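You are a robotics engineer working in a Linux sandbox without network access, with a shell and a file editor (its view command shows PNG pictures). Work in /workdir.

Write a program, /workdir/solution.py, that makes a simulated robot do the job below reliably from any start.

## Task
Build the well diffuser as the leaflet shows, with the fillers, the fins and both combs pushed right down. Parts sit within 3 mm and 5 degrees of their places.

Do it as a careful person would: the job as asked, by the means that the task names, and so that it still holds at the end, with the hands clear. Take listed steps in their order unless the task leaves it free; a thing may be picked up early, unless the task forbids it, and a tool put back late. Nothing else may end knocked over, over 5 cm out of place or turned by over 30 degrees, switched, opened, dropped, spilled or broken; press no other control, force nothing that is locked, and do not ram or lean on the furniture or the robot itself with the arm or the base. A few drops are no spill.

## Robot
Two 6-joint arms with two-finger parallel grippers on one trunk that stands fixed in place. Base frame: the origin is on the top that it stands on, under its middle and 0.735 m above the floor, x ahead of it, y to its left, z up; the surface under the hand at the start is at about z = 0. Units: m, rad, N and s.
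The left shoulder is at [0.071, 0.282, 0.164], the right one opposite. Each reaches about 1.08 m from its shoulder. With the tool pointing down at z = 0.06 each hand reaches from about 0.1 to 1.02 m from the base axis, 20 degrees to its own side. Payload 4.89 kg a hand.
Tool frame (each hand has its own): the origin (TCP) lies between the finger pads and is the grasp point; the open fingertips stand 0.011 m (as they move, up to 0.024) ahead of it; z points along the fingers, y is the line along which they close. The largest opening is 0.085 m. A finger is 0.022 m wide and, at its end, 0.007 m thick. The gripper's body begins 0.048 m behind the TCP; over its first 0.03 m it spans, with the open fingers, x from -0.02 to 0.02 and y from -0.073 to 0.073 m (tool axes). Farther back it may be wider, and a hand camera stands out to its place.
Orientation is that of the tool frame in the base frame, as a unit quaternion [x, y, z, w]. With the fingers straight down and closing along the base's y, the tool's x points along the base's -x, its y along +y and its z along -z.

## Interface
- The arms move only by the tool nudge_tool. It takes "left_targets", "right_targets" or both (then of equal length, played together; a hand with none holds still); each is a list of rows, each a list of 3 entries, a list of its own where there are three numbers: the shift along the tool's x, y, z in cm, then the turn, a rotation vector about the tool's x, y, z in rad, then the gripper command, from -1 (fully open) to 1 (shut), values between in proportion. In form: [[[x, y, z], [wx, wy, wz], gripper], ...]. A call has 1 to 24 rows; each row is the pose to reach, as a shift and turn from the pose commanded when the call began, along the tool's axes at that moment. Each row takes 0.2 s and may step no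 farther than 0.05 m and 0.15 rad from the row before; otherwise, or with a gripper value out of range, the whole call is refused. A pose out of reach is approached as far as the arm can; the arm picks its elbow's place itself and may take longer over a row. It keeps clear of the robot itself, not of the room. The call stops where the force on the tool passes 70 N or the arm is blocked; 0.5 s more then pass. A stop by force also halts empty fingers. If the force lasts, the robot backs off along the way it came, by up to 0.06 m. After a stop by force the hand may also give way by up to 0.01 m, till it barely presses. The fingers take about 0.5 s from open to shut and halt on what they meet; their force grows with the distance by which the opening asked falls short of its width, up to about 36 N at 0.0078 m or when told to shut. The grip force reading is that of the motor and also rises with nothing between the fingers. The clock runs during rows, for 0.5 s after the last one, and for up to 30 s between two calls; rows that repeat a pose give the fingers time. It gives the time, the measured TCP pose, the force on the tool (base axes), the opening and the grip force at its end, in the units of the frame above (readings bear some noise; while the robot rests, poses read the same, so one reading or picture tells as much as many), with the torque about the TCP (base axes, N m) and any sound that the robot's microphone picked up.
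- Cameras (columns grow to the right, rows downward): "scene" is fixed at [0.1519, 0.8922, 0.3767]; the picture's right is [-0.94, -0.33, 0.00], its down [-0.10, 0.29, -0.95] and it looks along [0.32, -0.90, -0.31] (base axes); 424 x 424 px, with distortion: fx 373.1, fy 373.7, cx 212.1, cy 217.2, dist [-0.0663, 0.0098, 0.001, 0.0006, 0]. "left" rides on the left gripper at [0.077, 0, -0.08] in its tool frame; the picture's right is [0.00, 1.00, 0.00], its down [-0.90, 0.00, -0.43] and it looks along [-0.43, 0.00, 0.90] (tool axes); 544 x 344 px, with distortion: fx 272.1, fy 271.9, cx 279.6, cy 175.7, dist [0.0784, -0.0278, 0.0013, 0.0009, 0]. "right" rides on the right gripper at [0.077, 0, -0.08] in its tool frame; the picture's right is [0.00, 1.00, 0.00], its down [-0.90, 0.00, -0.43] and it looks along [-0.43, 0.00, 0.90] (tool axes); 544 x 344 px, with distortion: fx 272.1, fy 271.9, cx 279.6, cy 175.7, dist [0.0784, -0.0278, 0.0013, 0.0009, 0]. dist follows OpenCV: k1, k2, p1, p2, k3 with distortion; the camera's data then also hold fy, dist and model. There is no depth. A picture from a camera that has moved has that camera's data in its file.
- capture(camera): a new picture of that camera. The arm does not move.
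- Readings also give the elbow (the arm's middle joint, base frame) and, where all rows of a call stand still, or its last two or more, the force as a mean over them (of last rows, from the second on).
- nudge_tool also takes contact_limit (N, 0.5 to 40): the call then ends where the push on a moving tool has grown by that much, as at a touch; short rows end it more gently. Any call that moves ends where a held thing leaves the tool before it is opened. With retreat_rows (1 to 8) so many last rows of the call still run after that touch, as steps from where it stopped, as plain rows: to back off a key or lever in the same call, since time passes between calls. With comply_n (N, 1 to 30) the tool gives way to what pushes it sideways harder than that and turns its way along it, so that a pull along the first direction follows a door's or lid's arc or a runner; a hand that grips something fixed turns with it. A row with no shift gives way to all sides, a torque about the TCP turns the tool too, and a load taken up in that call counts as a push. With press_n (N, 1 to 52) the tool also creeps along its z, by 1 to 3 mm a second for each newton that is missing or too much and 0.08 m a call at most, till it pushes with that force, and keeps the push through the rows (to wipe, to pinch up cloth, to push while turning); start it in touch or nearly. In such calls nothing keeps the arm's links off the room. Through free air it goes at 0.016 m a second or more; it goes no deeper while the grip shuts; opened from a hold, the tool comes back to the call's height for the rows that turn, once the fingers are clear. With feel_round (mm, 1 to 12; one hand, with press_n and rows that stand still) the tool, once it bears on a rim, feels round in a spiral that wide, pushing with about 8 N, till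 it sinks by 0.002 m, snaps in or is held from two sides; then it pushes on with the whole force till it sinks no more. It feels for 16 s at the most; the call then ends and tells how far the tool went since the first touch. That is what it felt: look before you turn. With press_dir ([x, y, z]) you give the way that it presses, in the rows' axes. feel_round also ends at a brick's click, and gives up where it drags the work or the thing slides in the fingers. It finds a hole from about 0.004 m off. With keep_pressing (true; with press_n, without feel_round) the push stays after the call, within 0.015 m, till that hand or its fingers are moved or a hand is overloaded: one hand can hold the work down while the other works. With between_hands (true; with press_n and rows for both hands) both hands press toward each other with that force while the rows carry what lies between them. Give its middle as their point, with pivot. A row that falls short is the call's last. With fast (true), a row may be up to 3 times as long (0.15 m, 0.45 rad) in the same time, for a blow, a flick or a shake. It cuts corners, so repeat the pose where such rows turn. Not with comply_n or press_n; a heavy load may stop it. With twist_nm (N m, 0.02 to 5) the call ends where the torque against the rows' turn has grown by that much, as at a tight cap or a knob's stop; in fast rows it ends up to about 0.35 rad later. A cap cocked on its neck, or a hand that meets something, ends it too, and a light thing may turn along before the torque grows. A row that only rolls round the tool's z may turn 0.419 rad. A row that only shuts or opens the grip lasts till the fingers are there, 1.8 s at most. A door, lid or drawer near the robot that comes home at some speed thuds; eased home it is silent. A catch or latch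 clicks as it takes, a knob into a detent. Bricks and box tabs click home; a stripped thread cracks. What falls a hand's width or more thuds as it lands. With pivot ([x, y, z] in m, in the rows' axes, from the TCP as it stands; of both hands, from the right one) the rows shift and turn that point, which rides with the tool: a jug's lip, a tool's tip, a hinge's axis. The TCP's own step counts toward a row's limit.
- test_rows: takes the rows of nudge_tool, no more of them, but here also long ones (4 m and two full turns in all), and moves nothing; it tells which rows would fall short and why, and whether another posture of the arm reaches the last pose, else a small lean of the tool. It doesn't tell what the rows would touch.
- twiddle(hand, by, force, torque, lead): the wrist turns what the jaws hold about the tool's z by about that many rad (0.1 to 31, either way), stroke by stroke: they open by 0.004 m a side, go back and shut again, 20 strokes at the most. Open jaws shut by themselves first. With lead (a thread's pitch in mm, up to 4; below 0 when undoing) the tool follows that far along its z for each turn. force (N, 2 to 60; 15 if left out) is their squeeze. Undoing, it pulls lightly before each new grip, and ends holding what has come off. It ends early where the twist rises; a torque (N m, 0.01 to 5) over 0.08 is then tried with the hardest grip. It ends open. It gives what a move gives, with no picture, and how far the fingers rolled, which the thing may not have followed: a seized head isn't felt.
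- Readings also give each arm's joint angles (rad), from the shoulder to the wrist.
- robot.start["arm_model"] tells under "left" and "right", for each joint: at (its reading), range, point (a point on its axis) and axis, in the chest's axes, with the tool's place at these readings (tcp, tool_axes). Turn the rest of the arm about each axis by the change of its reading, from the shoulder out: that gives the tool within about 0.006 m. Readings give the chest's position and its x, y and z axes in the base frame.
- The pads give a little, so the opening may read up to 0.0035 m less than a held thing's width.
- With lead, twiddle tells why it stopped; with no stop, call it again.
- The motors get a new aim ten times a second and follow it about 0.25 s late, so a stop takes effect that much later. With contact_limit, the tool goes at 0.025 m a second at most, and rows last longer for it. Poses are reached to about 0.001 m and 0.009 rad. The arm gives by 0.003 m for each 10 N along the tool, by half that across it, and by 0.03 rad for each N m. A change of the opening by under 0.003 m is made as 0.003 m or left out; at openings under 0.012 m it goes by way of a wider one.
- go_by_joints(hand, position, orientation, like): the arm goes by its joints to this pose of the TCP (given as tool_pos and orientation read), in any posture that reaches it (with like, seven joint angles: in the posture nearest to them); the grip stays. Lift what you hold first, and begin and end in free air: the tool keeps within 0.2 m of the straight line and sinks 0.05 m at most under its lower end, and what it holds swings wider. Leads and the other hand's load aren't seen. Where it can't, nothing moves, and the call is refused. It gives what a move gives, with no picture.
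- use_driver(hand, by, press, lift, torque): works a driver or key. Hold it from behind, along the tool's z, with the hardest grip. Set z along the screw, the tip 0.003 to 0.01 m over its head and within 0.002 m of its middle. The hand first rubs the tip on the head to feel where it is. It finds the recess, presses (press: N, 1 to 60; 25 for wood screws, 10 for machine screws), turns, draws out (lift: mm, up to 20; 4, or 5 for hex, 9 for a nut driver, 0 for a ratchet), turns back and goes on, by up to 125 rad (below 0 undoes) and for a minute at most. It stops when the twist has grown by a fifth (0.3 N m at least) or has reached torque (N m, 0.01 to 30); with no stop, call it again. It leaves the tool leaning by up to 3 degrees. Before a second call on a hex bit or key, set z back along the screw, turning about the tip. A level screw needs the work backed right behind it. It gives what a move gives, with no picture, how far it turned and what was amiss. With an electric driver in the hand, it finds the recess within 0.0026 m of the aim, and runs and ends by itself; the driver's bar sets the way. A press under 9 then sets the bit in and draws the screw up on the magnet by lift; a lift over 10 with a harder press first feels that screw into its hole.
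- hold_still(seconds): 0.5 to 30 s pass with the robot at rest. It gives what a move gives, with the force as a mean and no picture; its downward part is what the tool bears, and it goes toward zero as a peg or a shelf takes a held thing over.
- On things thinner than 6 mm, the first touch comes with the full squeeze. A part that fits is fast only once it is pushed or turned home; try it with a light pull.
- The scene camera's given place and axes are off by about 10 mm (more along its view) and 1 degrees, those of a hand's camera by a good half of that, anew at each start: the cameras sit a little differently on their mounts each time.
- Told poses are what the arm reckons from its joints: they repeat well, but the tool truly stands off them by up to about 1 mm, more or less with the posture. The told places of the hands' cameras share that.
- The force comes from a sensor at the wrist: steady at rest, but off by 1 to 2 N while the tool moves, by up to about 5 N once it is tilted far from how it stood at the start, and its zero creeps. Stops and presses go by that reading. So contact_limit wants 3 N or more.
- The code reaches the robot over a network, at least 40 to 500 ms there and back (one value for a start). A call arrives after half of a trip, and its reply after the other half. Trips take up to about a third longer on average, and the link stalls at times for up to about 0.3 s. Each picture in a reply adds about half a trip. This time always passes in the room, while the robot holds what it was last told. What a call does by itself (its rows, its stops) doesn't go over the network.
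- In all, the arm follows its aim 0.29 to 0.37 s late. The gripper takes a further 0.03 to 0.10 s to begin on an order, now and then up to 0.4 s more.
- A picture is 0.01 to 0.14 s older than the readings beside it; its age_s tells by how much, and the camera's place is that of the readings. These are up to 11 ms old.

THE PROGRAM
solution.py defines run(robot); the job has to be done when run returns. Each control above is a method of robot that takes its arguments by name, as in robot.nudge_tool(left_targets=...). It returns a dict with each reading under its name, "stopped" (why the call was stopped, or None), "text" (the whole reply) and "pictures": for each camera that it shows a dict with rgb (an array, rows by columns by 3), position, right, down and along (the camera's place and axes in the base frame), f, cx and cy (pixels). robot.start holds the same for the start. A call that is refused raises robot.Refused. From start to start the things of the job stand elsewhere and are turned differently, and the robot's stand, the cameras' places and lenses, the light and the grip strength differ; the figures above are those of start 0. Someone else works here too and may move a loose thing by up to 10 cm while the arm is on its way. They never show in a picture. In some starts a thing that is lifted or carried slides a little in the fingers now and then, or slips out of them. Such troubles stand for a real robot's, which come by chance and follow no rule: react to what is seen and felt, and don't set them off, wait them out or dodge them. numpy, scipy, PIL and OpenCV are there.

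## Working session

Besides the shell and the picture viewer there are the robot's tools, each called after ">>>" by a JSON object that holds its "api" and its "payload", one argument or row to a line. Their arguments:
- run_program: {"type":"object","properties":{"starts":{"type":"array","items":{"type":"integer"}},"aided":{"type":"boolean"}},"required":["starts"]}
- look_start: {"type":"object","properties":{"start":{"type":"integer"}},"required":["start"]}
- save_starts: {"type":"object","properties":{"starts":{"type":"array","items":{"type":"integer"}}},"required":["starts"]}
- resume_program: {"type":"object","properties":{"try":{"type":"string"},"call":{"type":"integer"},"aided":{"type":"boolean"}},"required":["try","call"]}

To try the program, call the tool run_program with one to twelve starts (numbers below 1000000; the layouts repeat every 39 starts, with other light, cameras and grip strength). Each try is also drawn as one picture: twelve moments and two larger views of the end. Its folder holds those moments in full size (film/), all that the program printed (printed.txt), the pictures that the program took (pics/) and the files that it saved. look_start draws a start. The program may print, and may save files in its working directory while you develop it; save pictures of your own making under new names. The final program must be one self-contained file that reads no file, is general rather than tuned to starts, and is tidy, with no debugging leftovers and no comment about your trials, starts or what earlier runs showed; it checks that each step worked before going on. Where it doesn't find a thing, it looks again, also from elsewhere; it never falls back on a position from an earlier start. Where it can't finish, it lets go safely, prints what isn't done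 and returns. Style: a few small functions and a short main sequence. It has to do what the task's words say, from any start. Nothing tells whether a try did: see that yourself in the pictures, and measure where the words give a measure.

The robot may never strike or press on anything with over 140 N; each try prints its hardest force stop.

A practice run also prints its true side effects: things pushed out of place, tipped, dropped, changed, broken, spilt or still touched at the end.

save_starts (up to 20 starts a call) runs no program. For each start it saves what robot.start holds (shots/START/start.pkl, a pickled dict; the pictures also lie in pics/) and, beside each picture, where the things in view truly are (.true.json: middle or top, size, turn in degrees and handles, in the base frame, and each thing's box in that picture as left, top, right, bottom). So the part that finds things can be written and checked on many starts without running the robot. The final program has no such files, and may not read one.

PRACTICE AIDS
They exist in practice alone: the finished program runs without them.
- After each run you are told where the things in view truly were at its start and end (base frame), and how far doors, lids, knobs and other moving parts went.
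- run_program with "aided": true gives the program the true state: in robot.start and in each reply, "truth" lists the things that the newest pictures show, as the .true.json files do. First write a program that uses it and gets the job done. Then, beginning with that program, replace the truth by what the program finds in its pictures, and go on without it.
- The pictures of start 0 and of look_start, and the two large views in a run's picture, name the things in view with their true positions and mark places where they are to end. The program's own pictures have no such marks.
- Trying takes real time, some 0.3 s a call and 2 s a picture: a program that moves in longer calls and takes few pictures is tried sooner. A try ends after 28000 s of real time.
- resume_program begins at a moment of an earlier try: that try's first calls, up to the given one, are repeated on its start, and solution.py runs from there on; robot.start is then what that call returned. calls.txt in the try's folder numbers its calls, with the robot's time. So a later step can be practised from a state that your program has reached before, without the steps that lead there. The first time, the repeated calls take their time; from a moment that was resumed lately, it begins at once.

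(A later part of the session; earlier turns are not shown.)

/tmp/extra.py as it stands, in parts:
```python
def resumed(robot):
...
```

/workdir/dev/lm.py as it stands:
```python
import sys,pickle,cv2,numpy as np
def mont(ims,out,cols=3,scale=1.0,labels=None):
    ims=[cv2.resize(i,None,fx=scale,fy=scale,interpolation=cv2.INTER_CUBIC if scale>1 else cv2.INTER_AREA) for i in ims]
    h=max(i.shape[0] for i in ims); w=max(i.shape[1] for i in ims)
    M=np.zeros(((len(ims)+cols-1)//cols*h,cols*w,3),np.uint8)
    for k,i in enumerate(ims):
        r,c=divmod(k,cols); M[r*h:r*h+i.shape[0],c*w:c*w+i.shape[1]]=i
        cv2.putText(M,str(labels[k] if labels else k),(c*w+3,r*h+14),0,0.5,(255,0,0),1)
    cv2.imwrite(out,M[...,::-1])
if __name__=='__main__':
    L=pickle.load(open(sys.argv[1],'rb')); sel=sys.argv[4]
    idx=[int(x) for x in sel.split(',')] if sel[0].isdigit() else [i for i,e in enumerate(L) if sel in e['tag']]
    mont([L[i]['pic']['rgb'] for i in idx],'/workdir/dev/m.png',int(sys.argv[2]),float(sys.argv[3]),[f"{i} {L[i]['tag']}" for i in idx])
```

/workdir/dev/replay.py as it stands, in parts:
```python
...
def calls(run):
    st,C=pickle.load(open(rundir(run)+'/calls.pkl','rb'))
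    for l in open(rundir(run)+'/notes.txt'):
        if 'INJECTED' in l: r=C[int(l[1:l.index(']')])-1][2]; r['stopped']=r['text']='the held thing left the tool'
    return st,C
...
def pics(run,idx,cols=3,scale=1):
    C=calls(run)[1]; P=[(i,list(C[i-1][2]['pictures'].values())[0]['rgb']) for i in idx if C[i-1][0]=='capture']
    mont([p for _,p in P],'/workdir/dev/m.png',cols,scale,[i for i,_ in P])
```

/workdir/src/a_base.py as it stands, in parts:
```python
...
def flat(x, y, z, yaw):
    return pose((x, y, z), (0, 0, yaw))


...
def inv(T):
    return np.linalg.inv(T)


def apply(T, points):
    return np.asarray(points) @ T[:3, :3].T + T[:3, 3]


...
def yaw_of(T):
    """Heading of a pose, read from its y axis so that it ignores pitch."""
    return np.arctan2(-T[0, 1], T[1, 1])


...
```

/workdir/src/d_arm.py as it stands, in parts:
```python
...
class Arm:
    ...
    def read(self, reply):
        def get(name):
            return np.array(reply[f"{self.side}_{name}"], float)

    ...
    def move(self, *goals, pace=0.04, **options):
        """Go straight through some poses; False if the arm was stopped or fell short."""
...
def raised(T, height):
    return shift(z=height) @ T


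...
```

```bash
cd /workdir; cat src/c_things.py
```

```text
# ---------------------------------------------------------------- the board

BOARD = Box((0.276, 0.152, 0.018), shift(z=0.009))
BOARD_TOP = 0.018
PITCH = 0.034
GROOVE_WIDTH, GROOVE_LENGTH, GROOVE_FLOOR = 0.0048, 0.131, 0.008
GROOVES = (np.arange(8) - 3.5) * PITCH
HALF_TURN = np.radians(np.arange(0, 180, 4.0))


def groove_edges(x):
    found = []
    for side in (-1, 1):
        wall, end = x + side * GROOVE_WIDTH / 2, side * GROOVE_LENGTH / 2
        found.append(edge((wall, -0.062, BOARD_TOP), (wall, 0.062, BOARD_TOP), (side, 0, 0), 0.008))
        found.append(edge((x - 0.002, end, BOARD_TOP), (x + 0.002, end, BOARD_TOP), (0, side, 0), 0.0013))
    return np.vstack(found)


def assembly_model(fitted):
    """The edges of the board with some parts in it as seen from an eye, and what may hide them when it lies at a pose."""
    plates = [part for part in fitted if part.thin]
    grooves = [groove_edges(x) for x in GROOVES if not any(abs(part.place[0, 3] - x) < 0.001 for part in plates)]
    cores = [Box(part.size - 0.0005, part.place) for part in fitted] + dowels(np.eye(4))

    def edges(eye):
        found = [BOARD.edges(eye), *grooves]
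        for part in plates:
            samples = part.edges(eye)
            found.append(samples[~part.in_notch(apply(inv(part.place), samples[:, :3]))])
        found = np.vstack(found)
        return found[found[:, 2] > BOARD_TOP - 1e-6]

    return edges, lambda place: [box.moved(place) for box in cores]


def dowels(board):
    return [Box((0.009, 0.009, 0.013), board @ shift(well * PITCH, y, 0.0255))
            for well in (-3, -1, 0, 1, 3) for y in (-0.03, 0.03)]


def blobs(view, mask, height, least):
    """Middle and radius, on a level plane, of the patches of a mask that are big enough."""
    labels, _ = ndimage.label(mask)
    for k, window in enumerate(ndimage.find_objects(labels)):
        if np.sum(labels[window] == k + 1) > 30:
            rows, columns = window
            ends = np.array([view.ground((c, r), height) for c in (columns.start, columns.stop) for r in (rows.start, rows.stop)])
            radius = np.linalg.norm(ends - ends.mean(0), axis=1).max()
            if least < radius < 0.5:
                yield ends.mean(0), radius


def evidence(view, kind, hidden=()):
    return np.where(view.covered([*view.fingers, *hidden]), 0.5, view.wood(kind)).astype(np.float32)


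def calibrate(views, board, fitted):
    """Where the camera really sits on the hand, and the board, from several views of the board."""
    mount = views[-1].mount

    def unpack(x):
        for view in views:
            view.mount = mount @ pose(x[3:6], x[6:])
        return board @ flat(x[0], x[1], 0, x[2])

    spread = [0.02, 0.02, 0.05] + [0.005, 0.005, 0.03] + [0.005] * 3
    return align(views, *assembly_model(fitted), unpack, spread, (10, 7, 4, 2, 2))


def fit_board(view, guess, fitted, hidden, spread, reaches):
    """The best fit of the board's edges from a guess, or from a little beside it; gives the share that fits and the pose."""
    edges, cores = assembly_model(fitted)
    fits = []
    for x, y in ((0, 0), (-0.004, 0), (0.004, 0), (0, -0.003), (0, 0.003)):
        place, share, _ = align([view], edges, lambda place: [*cores(place), *hidden],
                                lambda change: guess @ shift(x, y) @ pose(change[:3], change[3:]), spread, reaches)
        fits.append((share, place))
        if share > 0.78:
            break
    return max(fits, key=lambda fit: fit[0])


# ---------------------------------------------------------------- the parts

KINDS = {  # size (long side first, then the gripped one), wood, height of the middle as laid out
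    "low filler": ((0.1, 0.029, 0.024), "yellow", 0.012),
    "middling filler": ((0.1, 0.029, 0.036), "red", 0.018),
    "high filler": ((0.1, 0.029, 0.048), "walnut", 0.024),
    "fin": ((0.13, 0.004, 0.074), "ply", 0.045),
    "comb": ((0.266, 0.006, 0.064), "walnut", 0.040),
}
ROWS = {"fin": (8, 0.028, (0.08, 0.23, 0.026)), "comb": (2, 0.036, (0.16, 0.064, 0.026))}  # count, spacing, stand


class Part(Box):
    def __init__(self, kind, place):
        super().__init__(KINDS[kind][0], place)
        self.kind, self.wood, self.thin = kind, KINDS[kind][1], kind in ROWS

    def moved(self, T):
        return Part(self.kind, T @ self.place)

    def showing(self):
        """The box and the colour that tell it from above; fins stand so close that only their tops do."""
        if self.kind == "fin":
            return Box((*self.size[:2], 0), self.place @ shift(z=self.size[2] / 2)), "ply top"
        return self, self.wood

    def in_notch(self, points):
        """Which of some points, given in its own frame, lie where the wood is cut away."""
        x, z = points[..., 0], points[..., 2]
        if self.kind == "fin":
            return (np.abs(np.abs(x) - 0.054) < 0.0045) & (z > 0.005)
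        if self.kind == "comb":
            return (np.abs(x % PITCH - PITCH / 2) < 0.0035) & (z < 0)
        return np.zeros(x.shape, bool)

    def cuts(self):
        """Points in its notches or holes, in its own frame."""
        if self.kind == "fin":
            return np.array([(x, 0, z) for x in (-0.054, 0.054) for z in (0.012, 0.022, 0.032)])
        if self.kind == "comb":
            return np.array([(x, 0, z) for x in GROOVES for z in (-0.008, -0.02)])
        return np.array([(x, 0, -self.size[2] / 2) for x in (-0.03, 0.03)])

    def outline(self, eye):
        """Samples of all its outer edges, in its own frame."""
        samples = Box(self.size, np.eye(4)).edges(eye)
        return samples[~self.in_notch(samples[:, :3])]

    def own_edges(self, eye):
        """The edges that show well, in its own frame: of a thin part those along its top and, from the side, its uprights."""
        if not self.thin:
            return self.outline(eye)
        x, y, z = self.size / 2
        runs = [(-0.048, 0.048), (-x, -0.0594), (0.0594, x)] if self.kind == "fin" else [(-x, x)]
        sides = [edge((a, s * y, z), (b, s * y, z), spacing=0.003) for a, b in runs for s in (-1, 1)]
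        return np.vstack(sides + [self.uprights(eye)] * int(abs(eye[1]) > 0.025))

    def uprights(self, eye):
        """The ends of a thin part and the walls of its notches."""
        x, y, z = self.size / 2
        face = np.sign(eye[1]) * y
        if self.kind == "fin":
            walls = [(notch + wall, face, 0.008, 0.031) for notch in (-0.054, 0.054) for wall in (-0.0034, 0.0034)]
        else:
            walls = [(slot + wall, face, -0.026, -0.002) for slot in GROOVES for wall in (-0.0024, 0.0024)]
        ends = [(s * x, -face if s * eye[0] > x else face, -z, z) for s in (-1, 1)]
        return np.vstack([edge((at, aside, low), (at, aside, high), spacing=0.003) for at, aside, low, high in walls + ends])


def fit_pose(views, edges, place, spread, others, reaches):
    """Refine a pose on some pictures; spread gives the freedom along and about its own axes."""
    return align(views, edges, lambda _: others, lambda x: place @ pose(x[:3], x[3:]), spread, reaches)


LEVEL = (0.01, 0.01, 1e-6, 1e-6, 1e-6, 0.1)


def standing(kind, count):
    """One filler, or a row of fins or combs, as laid out about the origin."""
    spacing = ROWS[kind][1] if kind in ROWS else 0
    return [Part(kind, shift(0, (k - (count - 1) / 2) * spacing, KINDS[kind][2])) for k in range(count)]


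def locate_parts(view, parts, near, reach, yaws, hidden):
    """Match a group of standing parts, given about the origin, to a picture near some place."""
    mask, boxes = evidence(view, parts[0].showing()[1], hidden), [part.showing()[0] for part in parts]
    score, place = locate(view, mask, boxes, near, reach, yaws, 0.002)
    yaws = yaw_of(place) + np.radians(np.arange(-4, 4.1, 1))
    return locate(view, mask, boxes, place[:2, 3], 0.006, yaws, 0.001)


def sightings(view, kind, count, hidden):
    """Scored guesses at where a kind of part stands in a picture."""
    parts = standing(kind, count)
    mask = view.wood(parts[0].wood) & ~view.covered([*view.fingers, *hidden])
    mask = ndimage.binary_closing(ndimage.binary_opening(mask, iterations=2 - parts[0].thin), iterations=3)
    length = parts[0].size[0]
    for near, radius in blobs(view, mask, KINDS[kind][2], 0.25 * length):
        yield locate_parts(view, parts, near, max(radius - 0.4 * length, 0.03) + 0.03 * parts[0].thin, HALF_TURN, hidden)


def locate_one(view, part, hidden):
    """Match one standing part to a picture, close to where it is thought to be."""
    alone = part.moved(inv(flat(*part.place[:2, 3], 0, yaw_of(part.place))))
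    box, wood = alone.showing()
    yaws = yaw_of(part.place) + np.radians(np.arange(-6, 6.1, 0.5 if part.thin else 2))
    reach, rim = {"fin": (0.012, 0.005), "comb": (0.016, 0.005)}.get(part.kind, (0.025, 0.008))
    score, place = locate(view, evidence(view, wood, hidden), [box], part.place[:2, 3], reach, yaws, 0.0008, rim)
    return score, place @ alone.place


def best_shift(view, part, samples, alongs, ups=(0,), pitches=(0,), stiffness=2):
    """Of many shifts and turns of a part in its own plane, the one that puts these edges where the picture has some."""
    light = np.log(view.light + 0.04)
    light[view.covered(view.fingers)] = np.nan
    pixels = view.project(apply(part.place, samples[:, :3]))
    along = view.project(apply(part.place, samples[:, :3] + 1e-3 * samples[:, 3:6])) - pixels
    across = 1.2 * along[:, ::-1] * (1, -1) / np.linalg.norm(along, axis=1, keepdims=True)
    moves = np.array([(x, 0, z) for x in alongs for z in ups])
    best = -np.inf, part.place
    for pitch in pitches:
        turned = pose(turn=(0, pitch, 0))
        pixels = view.project(apply(part.place, apply(turned, samples[:, :3]) + moves[:, None]))
        step = np.nan_to_num(sample(light, pixels + across, np.nan) - sample(light, pixels - across, np.nan))
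        contrast = 1 - 1 / (1 + np.linalg.norm(step, axis=2) / 0.4)
        scores = contrast.mean(1) - np.abs(moves) @ (stiffness, 0, 5) - 0.3 * abs(pitch)
        if scores.max() > best[0]:
            best = scores.max(), part.place @ shift(*moves[scores.argmax()]) @ turned
    return best[1]


def ends_fit(view, part, place, others):
    """Whether a picture from the side shows a thin part's ends and notches where a pose has them."""
    share = fit_pose([view], part.uprights, place, [1e-6] * 6, others, (2,))[1]
    note("  ends", share)  #D
    return share > 0.47


def fit_standing(above, beside, part, hidden, others):
    """The pose of a loose part from close by, or None if it is not about where it was."""
    score, place = locate_one(above, part, hidden)
    if part.thin:
        place = place @ shift(-(inv(part.place) @ place)[0, 3])
        samples = part.uprights(apply(inv(place), beside.eye))
        samples = samples[~np.any([box.hides(beside.eye, apply(place, samples[:, :3])) for box in others], 0)]
        place = best_shift(beside, Part(part.kind, place), samples, np.arange(-0.03, 0.03, 0.0004), stiffness=1)
    views, reaches = ([above, beside], (3, 2, 2)) if part.thin else ([above], (6, 4, 2, 2))
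    place, share, loose = fit_pose(views, part.own_edges, place, LEVEL, others, reaches)
    note("part", part.kind, score, share, loose[[0, 1, 5]] * 1e3, (inv(part.place) @ place)[:2, 3] * 1e3, yaw_of(inv(part.place) @ place) * 1e3)  #D
    good = share > 0.55 and loose[0] < 0.002 and (ends_fit(beside, part, place, others) if part.thin else score > 0.5)
    return place if good else None


def seated(above, beside, part, others):
    """Whether two pictures show a thin part level in its place; a fin may lean in its groove, but not perch on its end."""
    def fit(pitch):
        guess = leaning @ pose((0, 0, abs(pitch) * part.size[0] / 2), (0, pitch, 0))
        return fit_pose([above, beside], part.own_edges, guess, (0.005, 0.002, 0.003, 0.03, 0.03, 0.01), others, (3, 2, 2))

    score, top = locate_one(above, part, [])
    foot = shift(z=-part.size[2] / 2)
    leaning = part.place @ foot @ pose(turn=(-(inv(part.place) @ top)[1, 3] / part.size[2], 0, 0)) @ inv(foot)
    place, share, _ = fit(0)
    ends = apply(inv(part.place) @ place, [(s * part.size[0] / 2, 0, 0) for s in (-1, 1)])
    note("  seated", ends.mean(0)[0] * 1e3, ends[:, 2] * 1e3, part.kind, score, share)  #D
    if np.abs(ends[:, 2]).max() > 0.03 * part.size[0]:
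        return False
    if part.kind == "comb":  # the fins hide its slots, but also fix it lengthwise
        return score > 0.45 and share > 0.55
    perched = any(fit(pitch)[1] > share + 0.1 for pitch in (-0.077, 0.077))
    return not perched and abs(ends[:, 0].mean()) < 0.003 and ends_fit(beside, part, place, others)


def fit_held(view, held):
    """The pose in the hand of a filler that may have slid."""
    part = held.moved(view.tool)
    place = best_shift(view, part, part.outline(apply(inv(part.place), view.eye)), np.arange(-0.008, 0.008, 0.0006),
                       np.arange(-0.009, 0.003, 0.0006), np.arange(-0.15, 0.151, 0.01))
    place, share, _ = fit_pose([view], part.outline, place, (0.002, 0.0002, 0.002, 1e-6, 0.02, 1e-6), [], (2, 2, 2))
    note("held", share, "change", (inv(part.place) @ place)[:3, 3] * 1e3, turn_of(inv(part.place) @ place)[1] * 1e3)  #D
    return Part(held.kind, inv(view.tool) @ place)


def home(kind, x=0.0, y=0.0):
    """A part's pose in the board's frame."""
    foot = GROOVE_FLOOR if kind == "fin" else BOARD_TOP
    return flat(x, y, foot + KINDS[kind][0][2] / 2, 0 if kind == "comb" else np.pi / 2)


LEAFLET = [(kind, home(kind, side * well * PITCH)) for kind, well in (("low filler", 3), ("middling filler", 1)) for side in (-1, 1)]
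LEAFLET += [("high filler", home("high filler"))]
LEAFLET += [("fin", home("fin", x)) for x in GROOVES]
LEAFLET += [("comb", home("comb", y=side * 0.054)) for side in (-1, 1)]
```

```bash
cd /workdir; ls runs | tail -30; ls runs/061_start137; tail -70 runs/061_start137/printed.txt
```

```text
058_start117
058_start118
058_start119
058_start120
058_start121
058_start122
059_start119
060_start119
060_start123
060_start124
060_start125
060_start126
060_start127
060_start128
060_start129
060_start130
060_start131
060_start132
060_start133
061_start132
061_start134
061_start135
061_start136
061_start137
061_start138
061_start139
061_start140
061_start141
061_start142
061_start144
calls.pkl
calls.txt
film
film.png
notes.txt
pics
printed.txt
solution.py
Not finished: a comb does not go in. Still to go in: comb, comb
```

```bash
cd /workdir; grep -n "== comb" runs/061_start137/notes.txt; awk '/== comb/{f=1} f' runs/061_start137/notes.txt | cut -c1-260 | head -90; cat dev/replay.py | head -80
```

```text
210:[517] == comb right at [ 0.295 -0.333  0.04 ] grip 0 [ 0.068 -0.     0.036] -1.22e-16
[517] == comb right at [ 0.295 -0.333  0.04 ] grip 0 [ 0.068 -0.     0.036] -1.22e-16
[525] part comb 0.729 0.937 [0.162 0.068 0.985] [-0.   1.9] 5.01
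[525]   ends 0.779
[529]   pinch True [ 0.2 -0.2 -1. ] [ 0.1 -0.4  0.5]
[530] gripped 0.006
[536] board 0.842 outline 1 [ 0.425 -0.543] 3.03
[543]   push 9.7 -> [-0.5  0.   5.6] [0.  0.2 0. ]
[543]   rested [-0.294 -0.526  0.274] [ 2.  -4.   3.9] [-0.5  0.   5.6]
[546] board 0.834 outline 0 [-0.073  0.141] -0.809
[549]   lowered True off [-0.2 -0.1 27.3] [-0.4  0.8 -0.2]
[551]   push 1.8 -> [-0.1  0.9  1.9] [-0.1  0.   0. ]
[551]   felt False off [-5.5  0.  16.8] [-0.1  0.9  1.9]
[553] board 0.515 outline 6 [ 0.074 -0.263] -2.52
[555] board 0.554 outline 2 [0.499 0.278] -1.2
[560]   push 11.2 -> [-0.4  1.8  3.1] [-0.1 -0.4  0.1]
[560]   rested [-0.2 -0.5 15.2] [-4.2 -4.2 -4.1] [-0.4  1.8  3.1]
[563] gripped 0.006
[565]   push 11.5 -> [0.1 1.6 5.1] [-0.1 -0.3  0.1]
[568] board 0.589 outline 5 [ 2.1 -0.6] 4.27
[572]   lowered True off [ 0.2  0.4 29.5] [-0.2  0.5  0.2]
[574]   push 9.1 -> [0.  0.3 2.8] [-0.6  0.2  0.1]
[574]   felt False off [ 2.5 -3.2 21.1] [0.  0.3 2.8]
[576] board 0.736 outline 3 [-8.1  3.4] -11.4
[578] board 0.746 outline 2 [ 0.256 -0.225] 0.103
[585]   push 4 -> [0.5 0.7 3.5] [ 0.   0.2 -0.1]
[585]   rested [  0.6  -0.1 -13.5] [-4.   5.3  2.8] [0.5 0.7 3.5]
[587] board 0.741 outline 3 [0.046 0.177] 0.658
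[595]   push 10.8 -> [-0.4  1.1  4.1] [ 0.  -0.1  0. ]
[595]   rested [ -0.6   0.4 -13.8] [-0.1 -0.8  3.5] [-0.4  1.1  4.1]
"""replay(run, source=None): feed a run's recorded replies to the program; returns its namespace and bench"""
import pickle,glob,numpy as np,sys,os
from lm import mont
np.set_printoptions(precision=2,suppress=True,linewidth=200)
class End(BaseException): pass
def rundir(run): return sorted(glob.glob(f'/workdir/runs/*{run}'))[-1] if run else sorted(glob.glob('/workdir/runs/*'))[-1]
def calls(run):
    st,C=pickle.load(open(rundir(run)+'/calls.pkl','rb'))
    for l in open(rundir(run)+'/notes.txt'):
        if 'INJECTED' in l: r=C[int(l[1:l.index(']')])-1][2]; r['stopped']=r['text']='the held thing left the tool'
    return st,C
def source(): return ''.join(open(f).read() for f in sorted(glob.glob('/workdir/src/[a-z]_*.py')))
def replay(run,until=None,current=False,echo=False,patch=None):
    st,C=calls(run); ns={}
    src=source() if current else open(rundir(run)+'/solution.py').read().split('import pickle as _pk')[0].split('# practice only')[0]
    exec(compile(src,'sol','exec'),ns)
    class R:
        start=st; i=0
        class Refused(Exception): pass
        def __getattr__(s,name):
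            def call(**kw):
                if R.i>=(until or len(C)): raise End()
                n,k,r=C[R.i]; R.i+=1
                if n!=name: print('diverged at',R.i,n,name); raise End()
                if isinstance(r,tuple): raise R.Refused(r[1])
                return r
            return call
    ns['note']=(lambda *a:print(f'[{R.i}]',*a)) if echo else (lambda *a:None)
    ns['R']=R; ns['leans']=ns['true_stray']=ns['truth']=lambda *a:None; ns['_CALLS']=[(0,0,{'text':''})]
    V=ns['View'].__init__
    def init(s,p,*a): V(s,p,*a); s.rgb=p['rgb']; s.call=R.i; ns['views'][R.i]=s
    ns['views']={}; ns['View'].__init__=init
    B=ns['Bench'].__init__
    def binit(s,*a): B(s,*a); ns['bench']=s
    ns['Bench'].__init__=binit
    if patch: patch(ns)
    try: ns['run'](R())
    except End as e:
        tb=sys.exc_info()[2]; ns['frames']={}
        while tb: ns['frames'][tb.tb_frame.f_code.co_name]=dict(tb.tb_frame.f_locals); tb=tb.tb_next
    return ns
def tests(run,a,b):
    for i,(n,kw,r) in enumerate(calls(run)[1],1):
        if a<=i<=b:
            s=list(kw)[0][:1]
            if n=='test_rows': print(i,s,len(list(kw.values())[0]),r['text'][27:170] if isinstance(r,dict) else r)
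            elif n=='nudge_tool': print(i,s,'move',r[list(kw)[0][:-8]+'_tool_pos'],r['stopped'] or '')
def pics(run,idx,cols=3,scale=1):
    C=calls(run)[1]; P=[(i,list(C[i-1][2]['pictures'].values())[0]['rgb']) for i in idx if C[i-1][0]=='capture']
    mont([p for _,p in P],'/workdir/dev/m.png',cols,scale,[i for i,_ in P])
```

```bash
cd /workdir/dev; cat > t40.py <<'E'
from replay import *
st,C=calls('061_start137')
for i in range(536,576):
    n,kw,r=C[i-1]
    if n=='nudge_tool':
        print(i,n,{k:v for k,v in kw.items() if 'targets' not in k},len(kw['right_targets']),np.array(r['right_tool_pos'])*1e3,r['right_ft_force'],r['right_torque'],r['stopped'], r['time'])
        if 'feel_round' in kw: print(r['text'][:600])
    else: print(i,n)
pics('061_start137',[536,544,546,553,555,566,568,576,578],3,1)
E
python3 t40.py; grep -n "leans\|fin" ../runs/061_start137/notes.txt | tail -40 | cut -c1-200
```

```text
536 capture
537 nudge_tool {} 1 [246.5 185.8 178.6] [0.2, 1.0, 1.2] [-0.14, 0.08, 0.03] None 685.5
538 nudge_tool {} 1 [245.3 186.1 180.3] [-0.1, 0.4, 0.7] [-0.06, 0.03, 0.03] None 686.3
539 nudge_tool {} 1 [246.3 185.8 180. ] [0.0, 0.8, 0.3] [-0.13, 0.06, 0.03] None 687.2
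540 nudge_tool {'contact_limit': 6} 24 [246.2 185.9  87.7] [-0.1, 0.6, 0.0] [-0.07, 0.05, 0.03] None 692.7
541 nudge_tool {'contact_limit': 6} 1 [246.2 186.1  87.4] [-0.2, 0.5, 0.9] [-0.05, 0.07, 0.02] stopped in row 1 (right hand): the force on the tool changed by as much as was asked; the commanded pose now lies on the row's line, as far along as the tool got 693.8
542 nudge_tool {'press_n': 12, 'press_dir': [3.798624897843647e-05, 0.0019992762619931484, 0.9999980007237383]} 6 [246.3 186.1  87.4] [-0.9, -0.3, 9.7] [-0.08, -0.14, 0.04] None 695.7
543 nudge_tool {} 1 [246.3 186.3  87.4] [-0.5, 0.0, 5.6] [-0.09, 0.19, 0.01] None 696.5
544 capture
545 nudge_tool {} 12 [245.8 166.6 179.6] [-0.2, 0.7, -0.6] [-0.1, 0.04, 0.01] None 699.7
546 capture
547 nudge_tool {} 3 [245.5 166.7 155.4] [-0.6, 1.5, 0.2] [-0.23, -0.02, 0.02] None 701.3
548 nudge_tool {} 1 [245.3 166.4 156.4] [-0.7, 1.2, 0.2] [-0.17, -0.05, 0.03] None 702.2
549 nudge_tool {'contact_limit': 7} 24 [245.1 166.3 114.8] [-0.4, 0.8, -0.2] [-0.15, 0.08, 0.01] stopped in row 24 (right hand): the force on the tool changed by as much as was asked; the commanded pose now lies on the row's line, as far along as the tool got 707.5
550 nudge_tool {'press_n': 10, 'press_dir': [0.005998596328458738, -8.997894492688107e-05, 0.9999820042110146], 'feel_round': 4} 6 [239.9 166.4 104.3] [-0.2, 0.7, 1.8] [-0.06, 0.07, 0.04] stopped in row 6 (right hand): it sank and bears again, or is held from two sides; the commanded pose is now the measured one 711.0
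time: 711.0
left_tool_pos: [0.309, 0.8282, 0.4203]
left_orientation: [-0.606, 0.796, -0.003, 0.001]
left_ft_force: [-1.0, -1.2, 0.2]
left_mean force: [-0.88, -1.25, 0.26]
left_torque: [0.16, -0.14, -0.01]
left_grip_width: 0.014
left_grasp_force: 0.1
left_joint angles: [-1.311, -0.061, 0.0, 1.442, 1.377, 1.566, -0.007]
left_elbow: [0.06, 0.3929, 0.588]
right_tool_pos: [0.2399, 0.1664, 0.1043]
right_orientation: [0.018, 1.0, 0.002, 0.023]
right_ft_force: [-0.2, 0.7, 1.8]
right_mean force: [-3.69, 0.23, 6.28]
right_torque: [-0.06, 0.07, 0.04]
right_grip_width: 0.006
right_grasp_force: 23.6
right_
551 nudge_tool {} 1 [239.8 166.4 104.3] [-0.1, 0.9, 1.9] [-0.06, 0.06, 0.04] None 711.9
552 nudge_tool {} 11 [245.5 185.7 181. ] [0.1, 0.7, 0.5] [-0.1, 0.06, 0.02] None 714.7
553 capture
554 nudge_tool {} 5 [244.9 185.4 341.4] [-0.3, 1.5, -0.4] [-0.21, 0.01, 0.01] None 717.8
555 capture
556 nudge_tool {} 5 [245.2 186.1 180.9] [-0.3, 1.1, -0.6] [-0.14, 0.0, 0.02] None 721.0
557 nudge_tool {} 1 [245.1 186.  181. ] [-0.1, 1.3, -0.7] [-0.17, 0.03, 0.02] None 721.8
558 nudge_tool {'contact_limit': 6} 24 [245.3 186.5 103.3] [-0.9, 0.1, 2.0] [0.05, -0.01, 0.03] stopped in row 23 (right hand): the force on the tool changed by as much as was asked; the commanded pose now lies on the row's line, as far along as the tool got 726.9
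559 nudge_tool {'press_n': 12, 'press_dir': [0.011928075663107026, -0.004202617338895506, 0.9999200263113435]} 6 [246.  186.6 102.8] [-0.4, 0.7, 11.2] [-0.06, -0.11, 0.06] None 728.8
560 nudge_tool {} 1 [245.9 186.2 102.9] [-0.4, 1.8, 3.1] [0.04, -0.16, 0.08] None 729.7
561 nudge_tool {} 1 [245.9 185.  101.9] [0.3, 0.8, 0.5] [-0.11, 0.06, 0.03] None 730.7
562 nudge_tool {'contact_limit': 6} 4 [246.  185.9  86.7] [-0.4, 0.1, 1.2] [-0.01, -0.05, 0.03] None 732.2
563 nudge_tool {} 1 [246.  185.9  86.6] [-0.6, 0.2, 1.1] [-0.03, -0.05, 0.0] None 733.2
564 nudge_tool {'press_n': 12, 'press_dir': [0.005934403645418638, -0.004094898472310934, 0.9999740069921187]} 6 [246.1 186.2  86. ] [0.0, 0.8, 11.5] [-0.15, 0.1, 0.05] None 735.1
565 nudge_tool {} 1 [246.  185.9  86.1] [0.1, 1.6, 5.1] [-0.06, 0.03, -0.01] None 736.0
566 capture
567 nudge_tool {} 13 [243.5 166.1 179.8] [-0.3, 1.3, -0.3] [-0.17, 0.03, 0.01] None 739.4
568 capture
569 nudge_tool {} 3 [241.5 165.8 155.4] [-0.6, 0.9, -0.3] [-0.12, 0.01, 0.04] None 742.2
570 nudge_tool {} 1 [242.7 166.6 155.2] [-0.3, 0.6, -0.6] [-0.08, 0.04, 0.01] None 743.0
571 nudge_tool {} 1 [242.6 166.6 154.9] [-0.8, 0.4, -0.3] [-0.04, -0.03, 0.03] None 743.9
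572 nudge_tool {'contact_limit': 7} 24 [242.6 167.  115.8] [-0.2, 0.5, 0.2] [-0.07, 0.02, 0.03] stopped in row 23 (right hand): the force on the tool changed by as much as was asked; the commanded pose now lies on the row's line, as far along as the tool got 749.1
573 nudge_tool {'press_n': 10, 'press_dir': [0.005964216699206737, -0.0021013716898647273, 0.9999800059782126], 'feel_round': 4} 6 [245.5 163.2 107.3] [0.4, 1.4, 9.1] [-0.17, 0.03, -0.05] None 767.0
time: 767.0
left_tool_pos: [0.3089, 0.8282, 0.4204]
left_orientation: [-0.607, 0.795, -0.003, 0.001]
left_ft_force: [-0.9, -1.1, 0.3]
left_mean force: [-0.95, -1.39, 0.36]
left_torque: [0.15, -0.13, 0.0]
left_grip_width: 0.014
left_grasp_force: 0.1
left_joint angles: [-1.311, -0.061, 0.0, 1.44, 1.377, 1.566, -0.007]
left_elbow: [0.06, 0.3929, 0.588]
right_tool_pos: [0.2455, 0.1632, 0.1073]
right_orientation: [0.015, 0.999, 0.003, 0.029]
right_ft_force: [0.4, 1.4, 9.1]
right_mean force: [-1.72, 0.85, 7.38]
right_torque: [-0.17, 0.03, -0.05]
right_grip_width: 0.006
right_grasp_force: 23.7
right_
574 nudge_tool {} 1 [244.9 163.4 107.4] [0.0, 0.3, 2.8] [-0.14, 0.01, 0.02] None 768.0
575 nudge_tool {} 11 [242.6 185.7 179.3] [-1.1, 0.0, 0.0] [-0.01, -0.11, 0.02] None 770.8
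8:[20] sighting fin 0.719 1 [0.323 0.387]
21:[47] sighting fin 0.718 1 [0.326 0.388]
31:[71] leans []
43:[93] leans []
55:[113] leans []
67:[135] leans []
79:[159] leans []
82:[164] == fin left at [0.361 0.297 0.045] grip 0 [-0.016  0.     0.041] 1.22e-16
83:[172] part fin 0.769 0.827 [0.3 0.1 2.1] [-0.879  0.121] -6.87
94:[199] leans []
96:[204]   seated 0.561 [ 0.655 -0.718] fin 0.761 0.729
98:[206] == fin left at [0.351 0.323 0.045] grip 0 [-0.016  0.     0.041] 1.22e-16
99:[214] part fin 0.78 0.8 [0.2 0.1 2.3] [-0.63   0.143] -9.27
110:[241] leans []
112:[246]   seated 2.11 [-1.3  1.3] fin 0.706 0.854
114:[248] == fin left at [0.341 0.349 0.045] grip 0 [-0.016  0.     0.041] 1.22e-16
115:[256] part fin 0.768 0.823 [0.2 0.1 2.2] [-0.752  0.086] -7.57
126:[286] leans []
128:[291]   seated 0.0809 [-0.242  0.605] fin 0.664 0.835
130:[293] == fin left at [0.331 0.375 0.045] grip 0 [-0.016  0.     0.047] 1.22e-16
131:[301] part fin 0.748 0.9 [0.2 0.1 2.3] [-0.62  -0.037] -5.66
142:[328] leans []
144:[333]   seated 0.167 [-1.3 -0.5] fin 0.716 0.846
146:[335] == fin left at [0.321 0.401 0.045] grip 0 [-0.016  0.     0.047] 1.22e-16
147:[343] part fin 0.736 0.818 [0.3 0.1 2.7] [-0.817  0.208] -7.14
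158:[373] leans []
160:[378]   seated -0.408 [-0.665  0.091] fin 0.693 0.839
162:[380] == fin left at [0.311 0.428 0.045] grip 0 [-0.016  0.     0.041] 1.22e-16
163:[388] part fin 0.716 0.882 [0.2 0.1 2.3] [-0.566  0.126] -5.96
174:[415] leans []
176:[420]   seated 1.56 [-1.1  0. ] fin 0.743 0.894
178:[422] == fin left at [0.301 0.454 0.045] grip 0 [-0.016  0.     0.041] 1.22e-16
179:[430] part fin 0.734 0.918 [0.2 0.1 2.2] [-0.384  0.194] -6.57
190:[461] leans []
192:[466]   seated 0.522 [-1.2  0.5] fin 0.786 0.796
194:[468] == fin left at [0.291 0.48  0.045] grip 0 [-0.016  0.     0.041] 1.22e-16
195:[476] part fin 0.738 0.784 [0.2 0.1 2.3] [-0.398  0.1  ] -7.89
206:[507] leans []
208:[512]   seated 0.801 [-0.134  0.57 ] fin 0.779 0.832
```

View /workdir/dev/m.png

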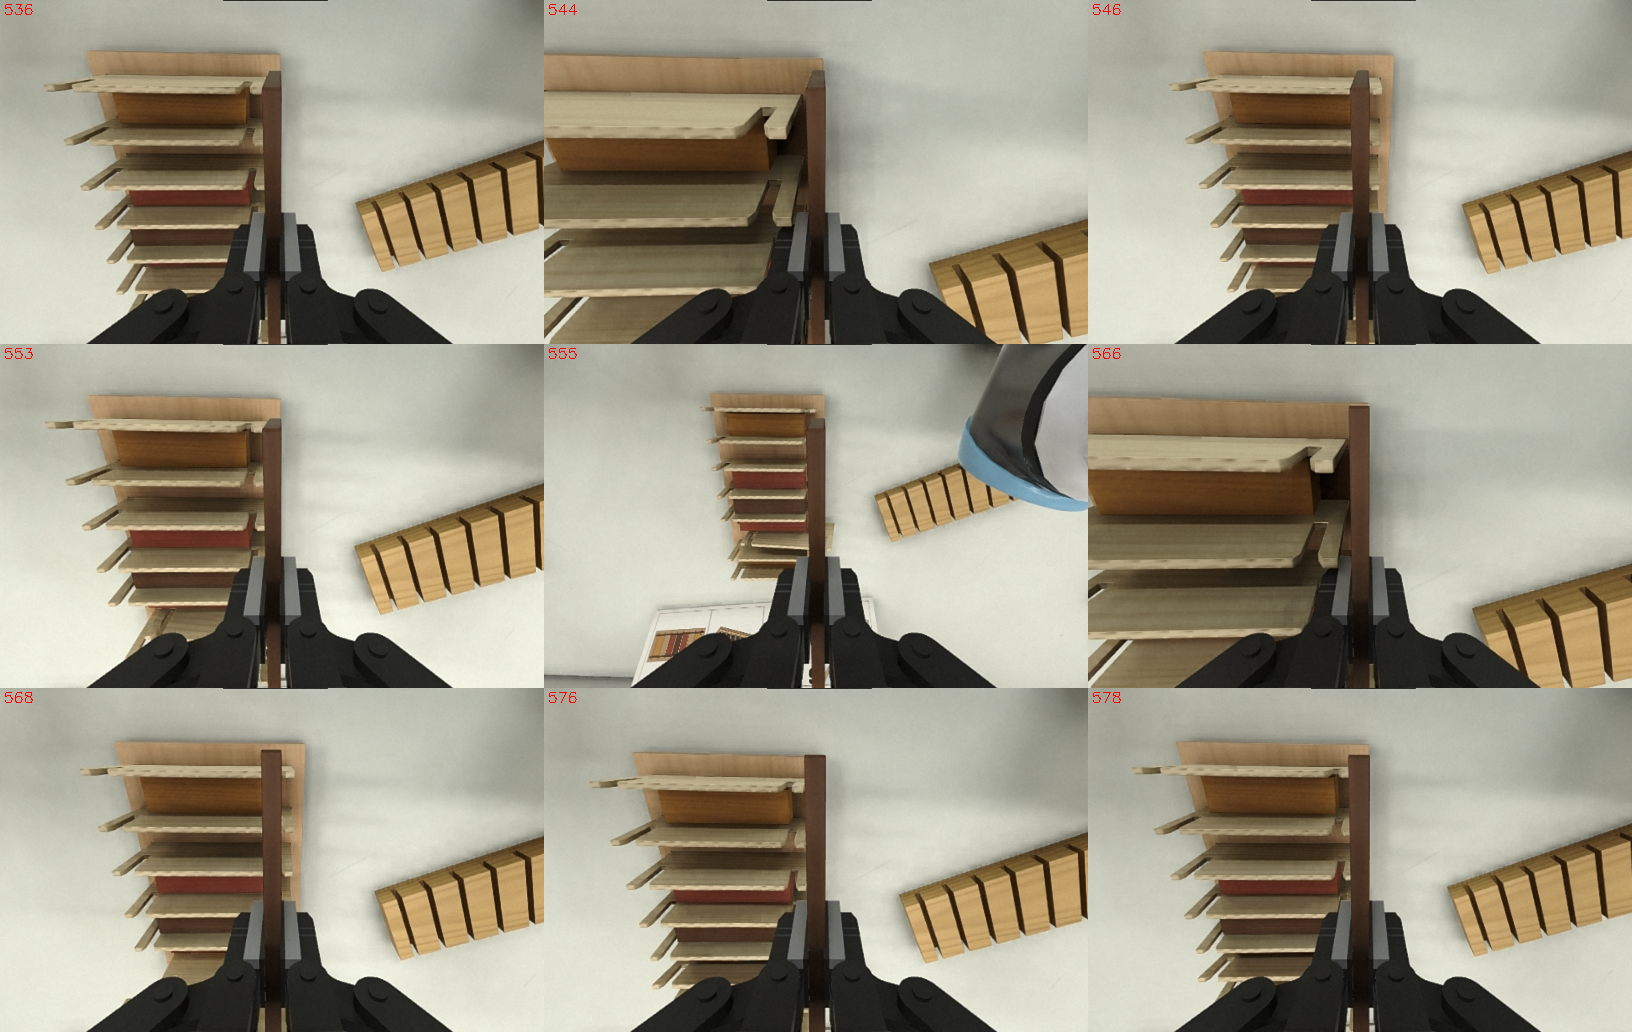

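```bash
cd /workdir/dev; cat resume.py; cat build.sh; cat post.py 2>/dev/null | head -70; cat /tmp/x.py; grep -h "felt " ../runs/0[456]*/notes.txt | wc -l; grep "  felt " ../runs/0[456]*/notes.txt | cut -c1-140
```

```text
"""resume.py run call extra.py : build solution.py whose resumed(robot) gives the bench as it was at that call"""
import sys,subprocess
from replay import *
run,call,extra=sys.argv[1],int(sys.argv[2]),sys.argv[3]
ns=replay(run,until=call); b=ns['bench']
def pack(x):
    if isinstance(x,np.ndarray): return f'np.array({x.tolist()})'
    if isinstance(x,ns['Part']): return f'Part({x.kind!r},{pack(x.place)})'
    if isinstance(x,ns['Box']): return f'Box({pack(x.size)},{pack(x.place)})'
    if isinstance(x,(list,tuple)): return '['+','.join(map(pack,x))+']'
    if isinstance(x,dict): return '{'+','.join(f'{k!r}:{pack(v)}' for k,v in x.items())+'}'
    if isinstance(x,np.generic): return repr(x.item())
    return repr(x)
st=calls(run)[0]
src='\n\ndef resumed(robot):\n    start=robot.start; robot.start=dict(start,arm_model=%s)\n    bench=Bench(robot)\n'%pack({s:{'point':[list(st['arm_model'][s]['point'][0])]} for s in ('left','right')})
src+='    bench.__dict__.update(%s)\n'%pack({k:v for k,v in b.__dict__.items() if k!='arms'})
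for i,a in enumerate(b.arms): src+='    bench.arms[%d].__dict__.update(%s)\n'%(i,pack({k:v for k,v in a.__dict__.items() if k!='robot'}))
src+='    return bench\n'
open('/tmp/extra.py','w').write(src+open(extra).read())
subprocess.run(['/workdir/dev/build.sh','/tmp/extra.py'])
#!/bin/bash
# build.sh [extra.py] : development build with notes and recording;  build.sh final : clean build
cd /workdir
if [ "$1" = final ]; then cat src/[a-z]_*.py | grep -v '#D$' > solution.py
else cat src/[a-z]_*.py $1 dev/trace.py > solution.py; fi
python3 -m py_compile solution.py && wc -l solution.py
from replay import *
import glob
seen={}
for f in sorted(glob.glob('/workdir/shots/*/start.pkl')):
    st=pickle.load(open(f,'rb')); st.pop('pictures'); seen[int(f.split('/')[-2])]=st
print(len(seen))
for s in ('left','right'):
    for k,st in sorted(seen.items()):
        J=np.array(st[s+'_joint angles']); P=np.array(st[s+'_tool_pos'])
        if k>=int(sys.argv[1]) and (abs(J[0])>1.3 or J[1]<-0.5 or not 1.2<J[4]<2.1 or abs(J[5]-1.57)>0.05 or abs(J[6]-J[0])>0.05 or P[2]>0.36 or P[2]<0.22 or P[0]>0.68): print(s,k,k%39,J,P)


def run(robot):
    bench = resumed(robot)
    try:
        for kind, home in LEAFLET[len(bench.fitted):][:1]:
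            install(bench, kind, home)
            bench.fitted.append(Part(kind, home))
    except Stuck as why:
        print("Not finished:", why)
    for arm in bench.arms:
        withdraw(bench, arm)
24
../runs/044_start0/notes.txt:[136]   felt False off [-1.   0.  31.3] [ 4.6 -1.9  3.4]
../runs/044_start0/notes.txt:[150]   felt False off [-0.9  0.3 31.5] [ 4.  -2.2  1.9]
../runs/044_start0/notes.txt:[164]   felt False off [-1.4  0.  31.6] [ 3.1 -1.4  2.4]
../runs/044_start0/notes.txt:[180]   felt False off [ 1.4  1.6 31.5] [ 1.8 -6.   1.6]
../runs/048_start45/notes.txt:[612]   felt False off [-2.  -0.1 -1. ] [2.2 0.7 0.8]
../runs/049_start101/notes.txt:[158]   felt False off [ 0.2  0.1 -3.1] [-0.1  0.   0.7]
../runs/049_start101/notes.txt:[186]   felt False off [-0.6  1.1 -1.5] [-0.5  0.  -0.1]
../runs/049_start101/notes.txt:[571]   felt False off [ 3.1  1.8 -0.7] [-0.5 -1.2  3.5]
../runs/049_start104/notes.txt:[348]   felt False off [0.7 0.1 5.1] [0.5 1.1 4.5]
../runs/058_start113/notes.txt:[149]   felt False off [ 0.3 -0.3 -3.7] [-0.1  0.   1.7]
../runs/058_start114/notes.txt:[101]   felt False off [ 0.2  0.1 -1.2] [0.2 0.4 0.9]
../runs/058_start119/notes.txt:[641]   felt False off [-6.5 -0.1 25.6] [ 1.4 -0.1  1.2]
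../runs/058_start120/notes.txt:[706]   felt False off [-6.2  0.   0.5] [-0.6 -0.5 -0.2]
../runs/058_start121/notes.txt:[802]   felt False off [-2.6  0.3 -0. ] [ 0.7 -0.3  1.5]
../runs/060_start124/notes.txt:[135]   felt False off [ 1.2 -2.8 -2.4] [3.  2.6 2.4]
../runs/060_start124/notes.txt:[200]   felt False off [ 0.4 -0.1 -1.4] [-0.8  0.2  2.7]
../runs/060_start126/notes.txt:[169]   felt False off [0.6 0.8 5.5] [-2.3 -1.9  1.2]
../runs/060_start130/notes.txt:[653]   felt False off [-1.4 -0.1 -1.2] [ 0.6 -3.1  1.6]
../runs/060_start132/notes.txt:[627]   felt False off [-0.1  0.6 27.9] [ 3.  -1.1  4. ]
../runs/060_start132/notes.txt:[641]   felt False off [ 4.4 -2.7 30.6] [-0.1  0.5  1.7]
../runs/061_start136/notes.txt:[72]   felt False off [-1.1 -0.3 -3.8] [ 0.8 -1.8  0.2]
../runs/061_start137/notes.txt:[551]   felt False off [-5.5  0.  16.8] [-0.1  0.9  1.9]
../runs/061_start137/notes.txt:[574]   felt False off [ 2.5 -3.2 21.1] [0.  0.3 2.8]
../runs/061_start141/notes.txt:[68]   felt False off [-0.1  0.3 -2. ] [1.4 0.8 3.4]
```

```bash
cd /workdir/dev; cat trace.py; cat ../runs/061_start137/calls.txt | sed -n 540,552p | cut -c1-200
```

```text
import pickle as _pk, zlib as _z, traceback as _tb
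_run = run
_CALLS = []; _NOTES = []; _ECHO = False
def note(*a):
    def f(x):
        if isinstance(x, np.ndarray): return np.array2string(x, precision=3 if np.abs(x).max() < 1.0 and x.size<4 else 1, suppress_small=True)
        if isinstance(x, (float, np.floating)): return '%.3g' % x
        return str(x)
    _NOTES.append(' '.join(['[%d]' % len(_CALLS), *map(f, a)]))
    if _ECHO: print(_NOTES[-1])
def truth(arm, held):
    T = [t for t in _CALLS[-1][2].get('truth', []) if held.kind.split()[-1] in t['name']]
    if T:
        t = min(T, key=lambda t: np.linalg.norm(t['centre'] - arm.tool[:3, 3])); P = arm.tool @ held.place
        note('true in hand', apply(inv(P), t['centre']) * 1e3, 'tilt', t['tilt'])
def leans(arm):
    note('leans', [t['tilt'] for t in _CALLS[-1][2].get('truth', []) if t['name'] == 'plywood fin' and t['tilt']])
class _Proxy:
    def __init__(self, robot): self._r = robot; self.start = robot.start; self.Refused = robot.Refused
    def __getattr__(self, name):
        def call(**kw):
            try: r = getattr(self._r, name)(**kw)
            except self.Refused as e:
                _CALLS.append((name, kw, ('refused', str(e)))); note('REFUSED', name, str(e)[:150]); raise
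            _CALLS.append((name, kw, r))
            t = r.get('text', '')
            for line in t.split('\n'):
                if any(w in line for w in ('sound', 'thud', 'click', 'left the', 'slipped', 'heard')): note('TEXT', line[:200])
            return r
        return call
def run(robot):
    try: _run(_Proxy(robot))
    except Exception: print(_tb.format_exc())
    finally: open('notes.txt', 'w').write('\n'.join(_NOTES) + '\n'); _pk.dump((robot.start, _CALLS), open('calls.pkl', 'wb'))
def true_stray(part):
    T = [t for c in _CALLS[-8:] if isinstance(c[2], dict) for t in c[2].get('truth', []) if part.kind in t['name'].replace(' well', '')]
    if T:
        t = min(T, key=lambda t: np.linalg.norm(t['centre'] - part.place[:3, 3]))
        note('true stray off', (t['centre'] - part.place[:3, 3]) * 1e3, 'tilt', t['tilt'], 'mine %.0f' % np.degrees(np.arccos(np.clip(part.place[2, 2], -1, 1))), t['foot_top_z'])
540 692.7 s nudge_tool
541 693.8 s nudge_tool
542 695.7 s nudge_tool
543 696.5 s nudge_tool
544 696.6 s capture
545 699.7 s nudge_tool
546 699.8 s capture
547 701.3 s nudge_tool
548 702.2 s nudge_tool
549 707.5 s nudge_tool
550 711.0 s nudge_tool
551 711.9 s nudge_tool
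552 714.7 s nudge_tool
```

```bash
cd /workdir/dev; cat > comblib.py <<'E'


def state(bench, arm, tag, pic=True):
    """true places of fins and combs in the board's frame"""
    r = arm.robot.capture(camera='scene')
    T = list(r['truth'])
    r = arm.robot.capture(camera=arm.side)
    T += [t for t in r['truth'] if not any(np.allclose(t['centre'], u['centre'], atol=0.002) and t['name'] == u['name'] for u in T)]
    b = [t for t in T if 'board' in t['name']][0]
    yaw = yaw_of(bench.board); yaw += (np.radians(b.get('turn', b.get('yaw', 0))) - yaw + np.pi / 2) % np.pi - np.pi / 2
    B = flat(*b['centre'][:2], 0, yaw)
    fins = sorted([(*apply(inv(B), t['centre']) * 1e3, t['tilt']) for t in T if t['name'] == 'plywood fin'])
    print(tag, 'board', np.round((inv(bench.board) @ B)[:2, 3] * 1e3, 1), round(yaw_of(inv(bench.board) @ B) * 1e3, 1),
          'comb', [(np.round(apply(inv(B), t['centre']) * 1e3, 1).tolist(), t['tilt']) for t in T if 'comb' in t['name'] and t['name'].split()[-1] == 'comb' and np.linalg.norm(apply(inv(B), t['centre'])[:2]) < 0.1])
    print('    fins', ' '.join('%+.1f/%+.1f/%.0f' % (x % 34 - 17, y, z) for x, y, z, t in fins))
    return T
E
cat > /tmp/c1.py <<'E'
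exec(open('/workdir/dev/comblib.py').read()) if False else None
E
cat comblib.py > /tmp/c1.py; cat >> /tmp/c1.py <<'E'
def run(robot):
    bench = resumed(robot)
    arm = bench.arms[1]
    T = state(bench, arm, 'start')
    for t in T:
        if 'comb' in t['name'] or 'board' in t['name']: print(t)
    goal = raised(arm.aim, -0.069)
    for h in (40, 35, 33, 31, 29, 27):
        arm.move(raised(goal, h / 1e3), pace=0.002, contact_limit=7)
        print(h, arm.stopped, (arm.tool - goal)[:3, 3] * 1e3, arm.force)
        state(bench, arm, h)
E
python3 resume.py 061_start137 548 /tmp/c1.py
```

```text
1705 solution.py
```

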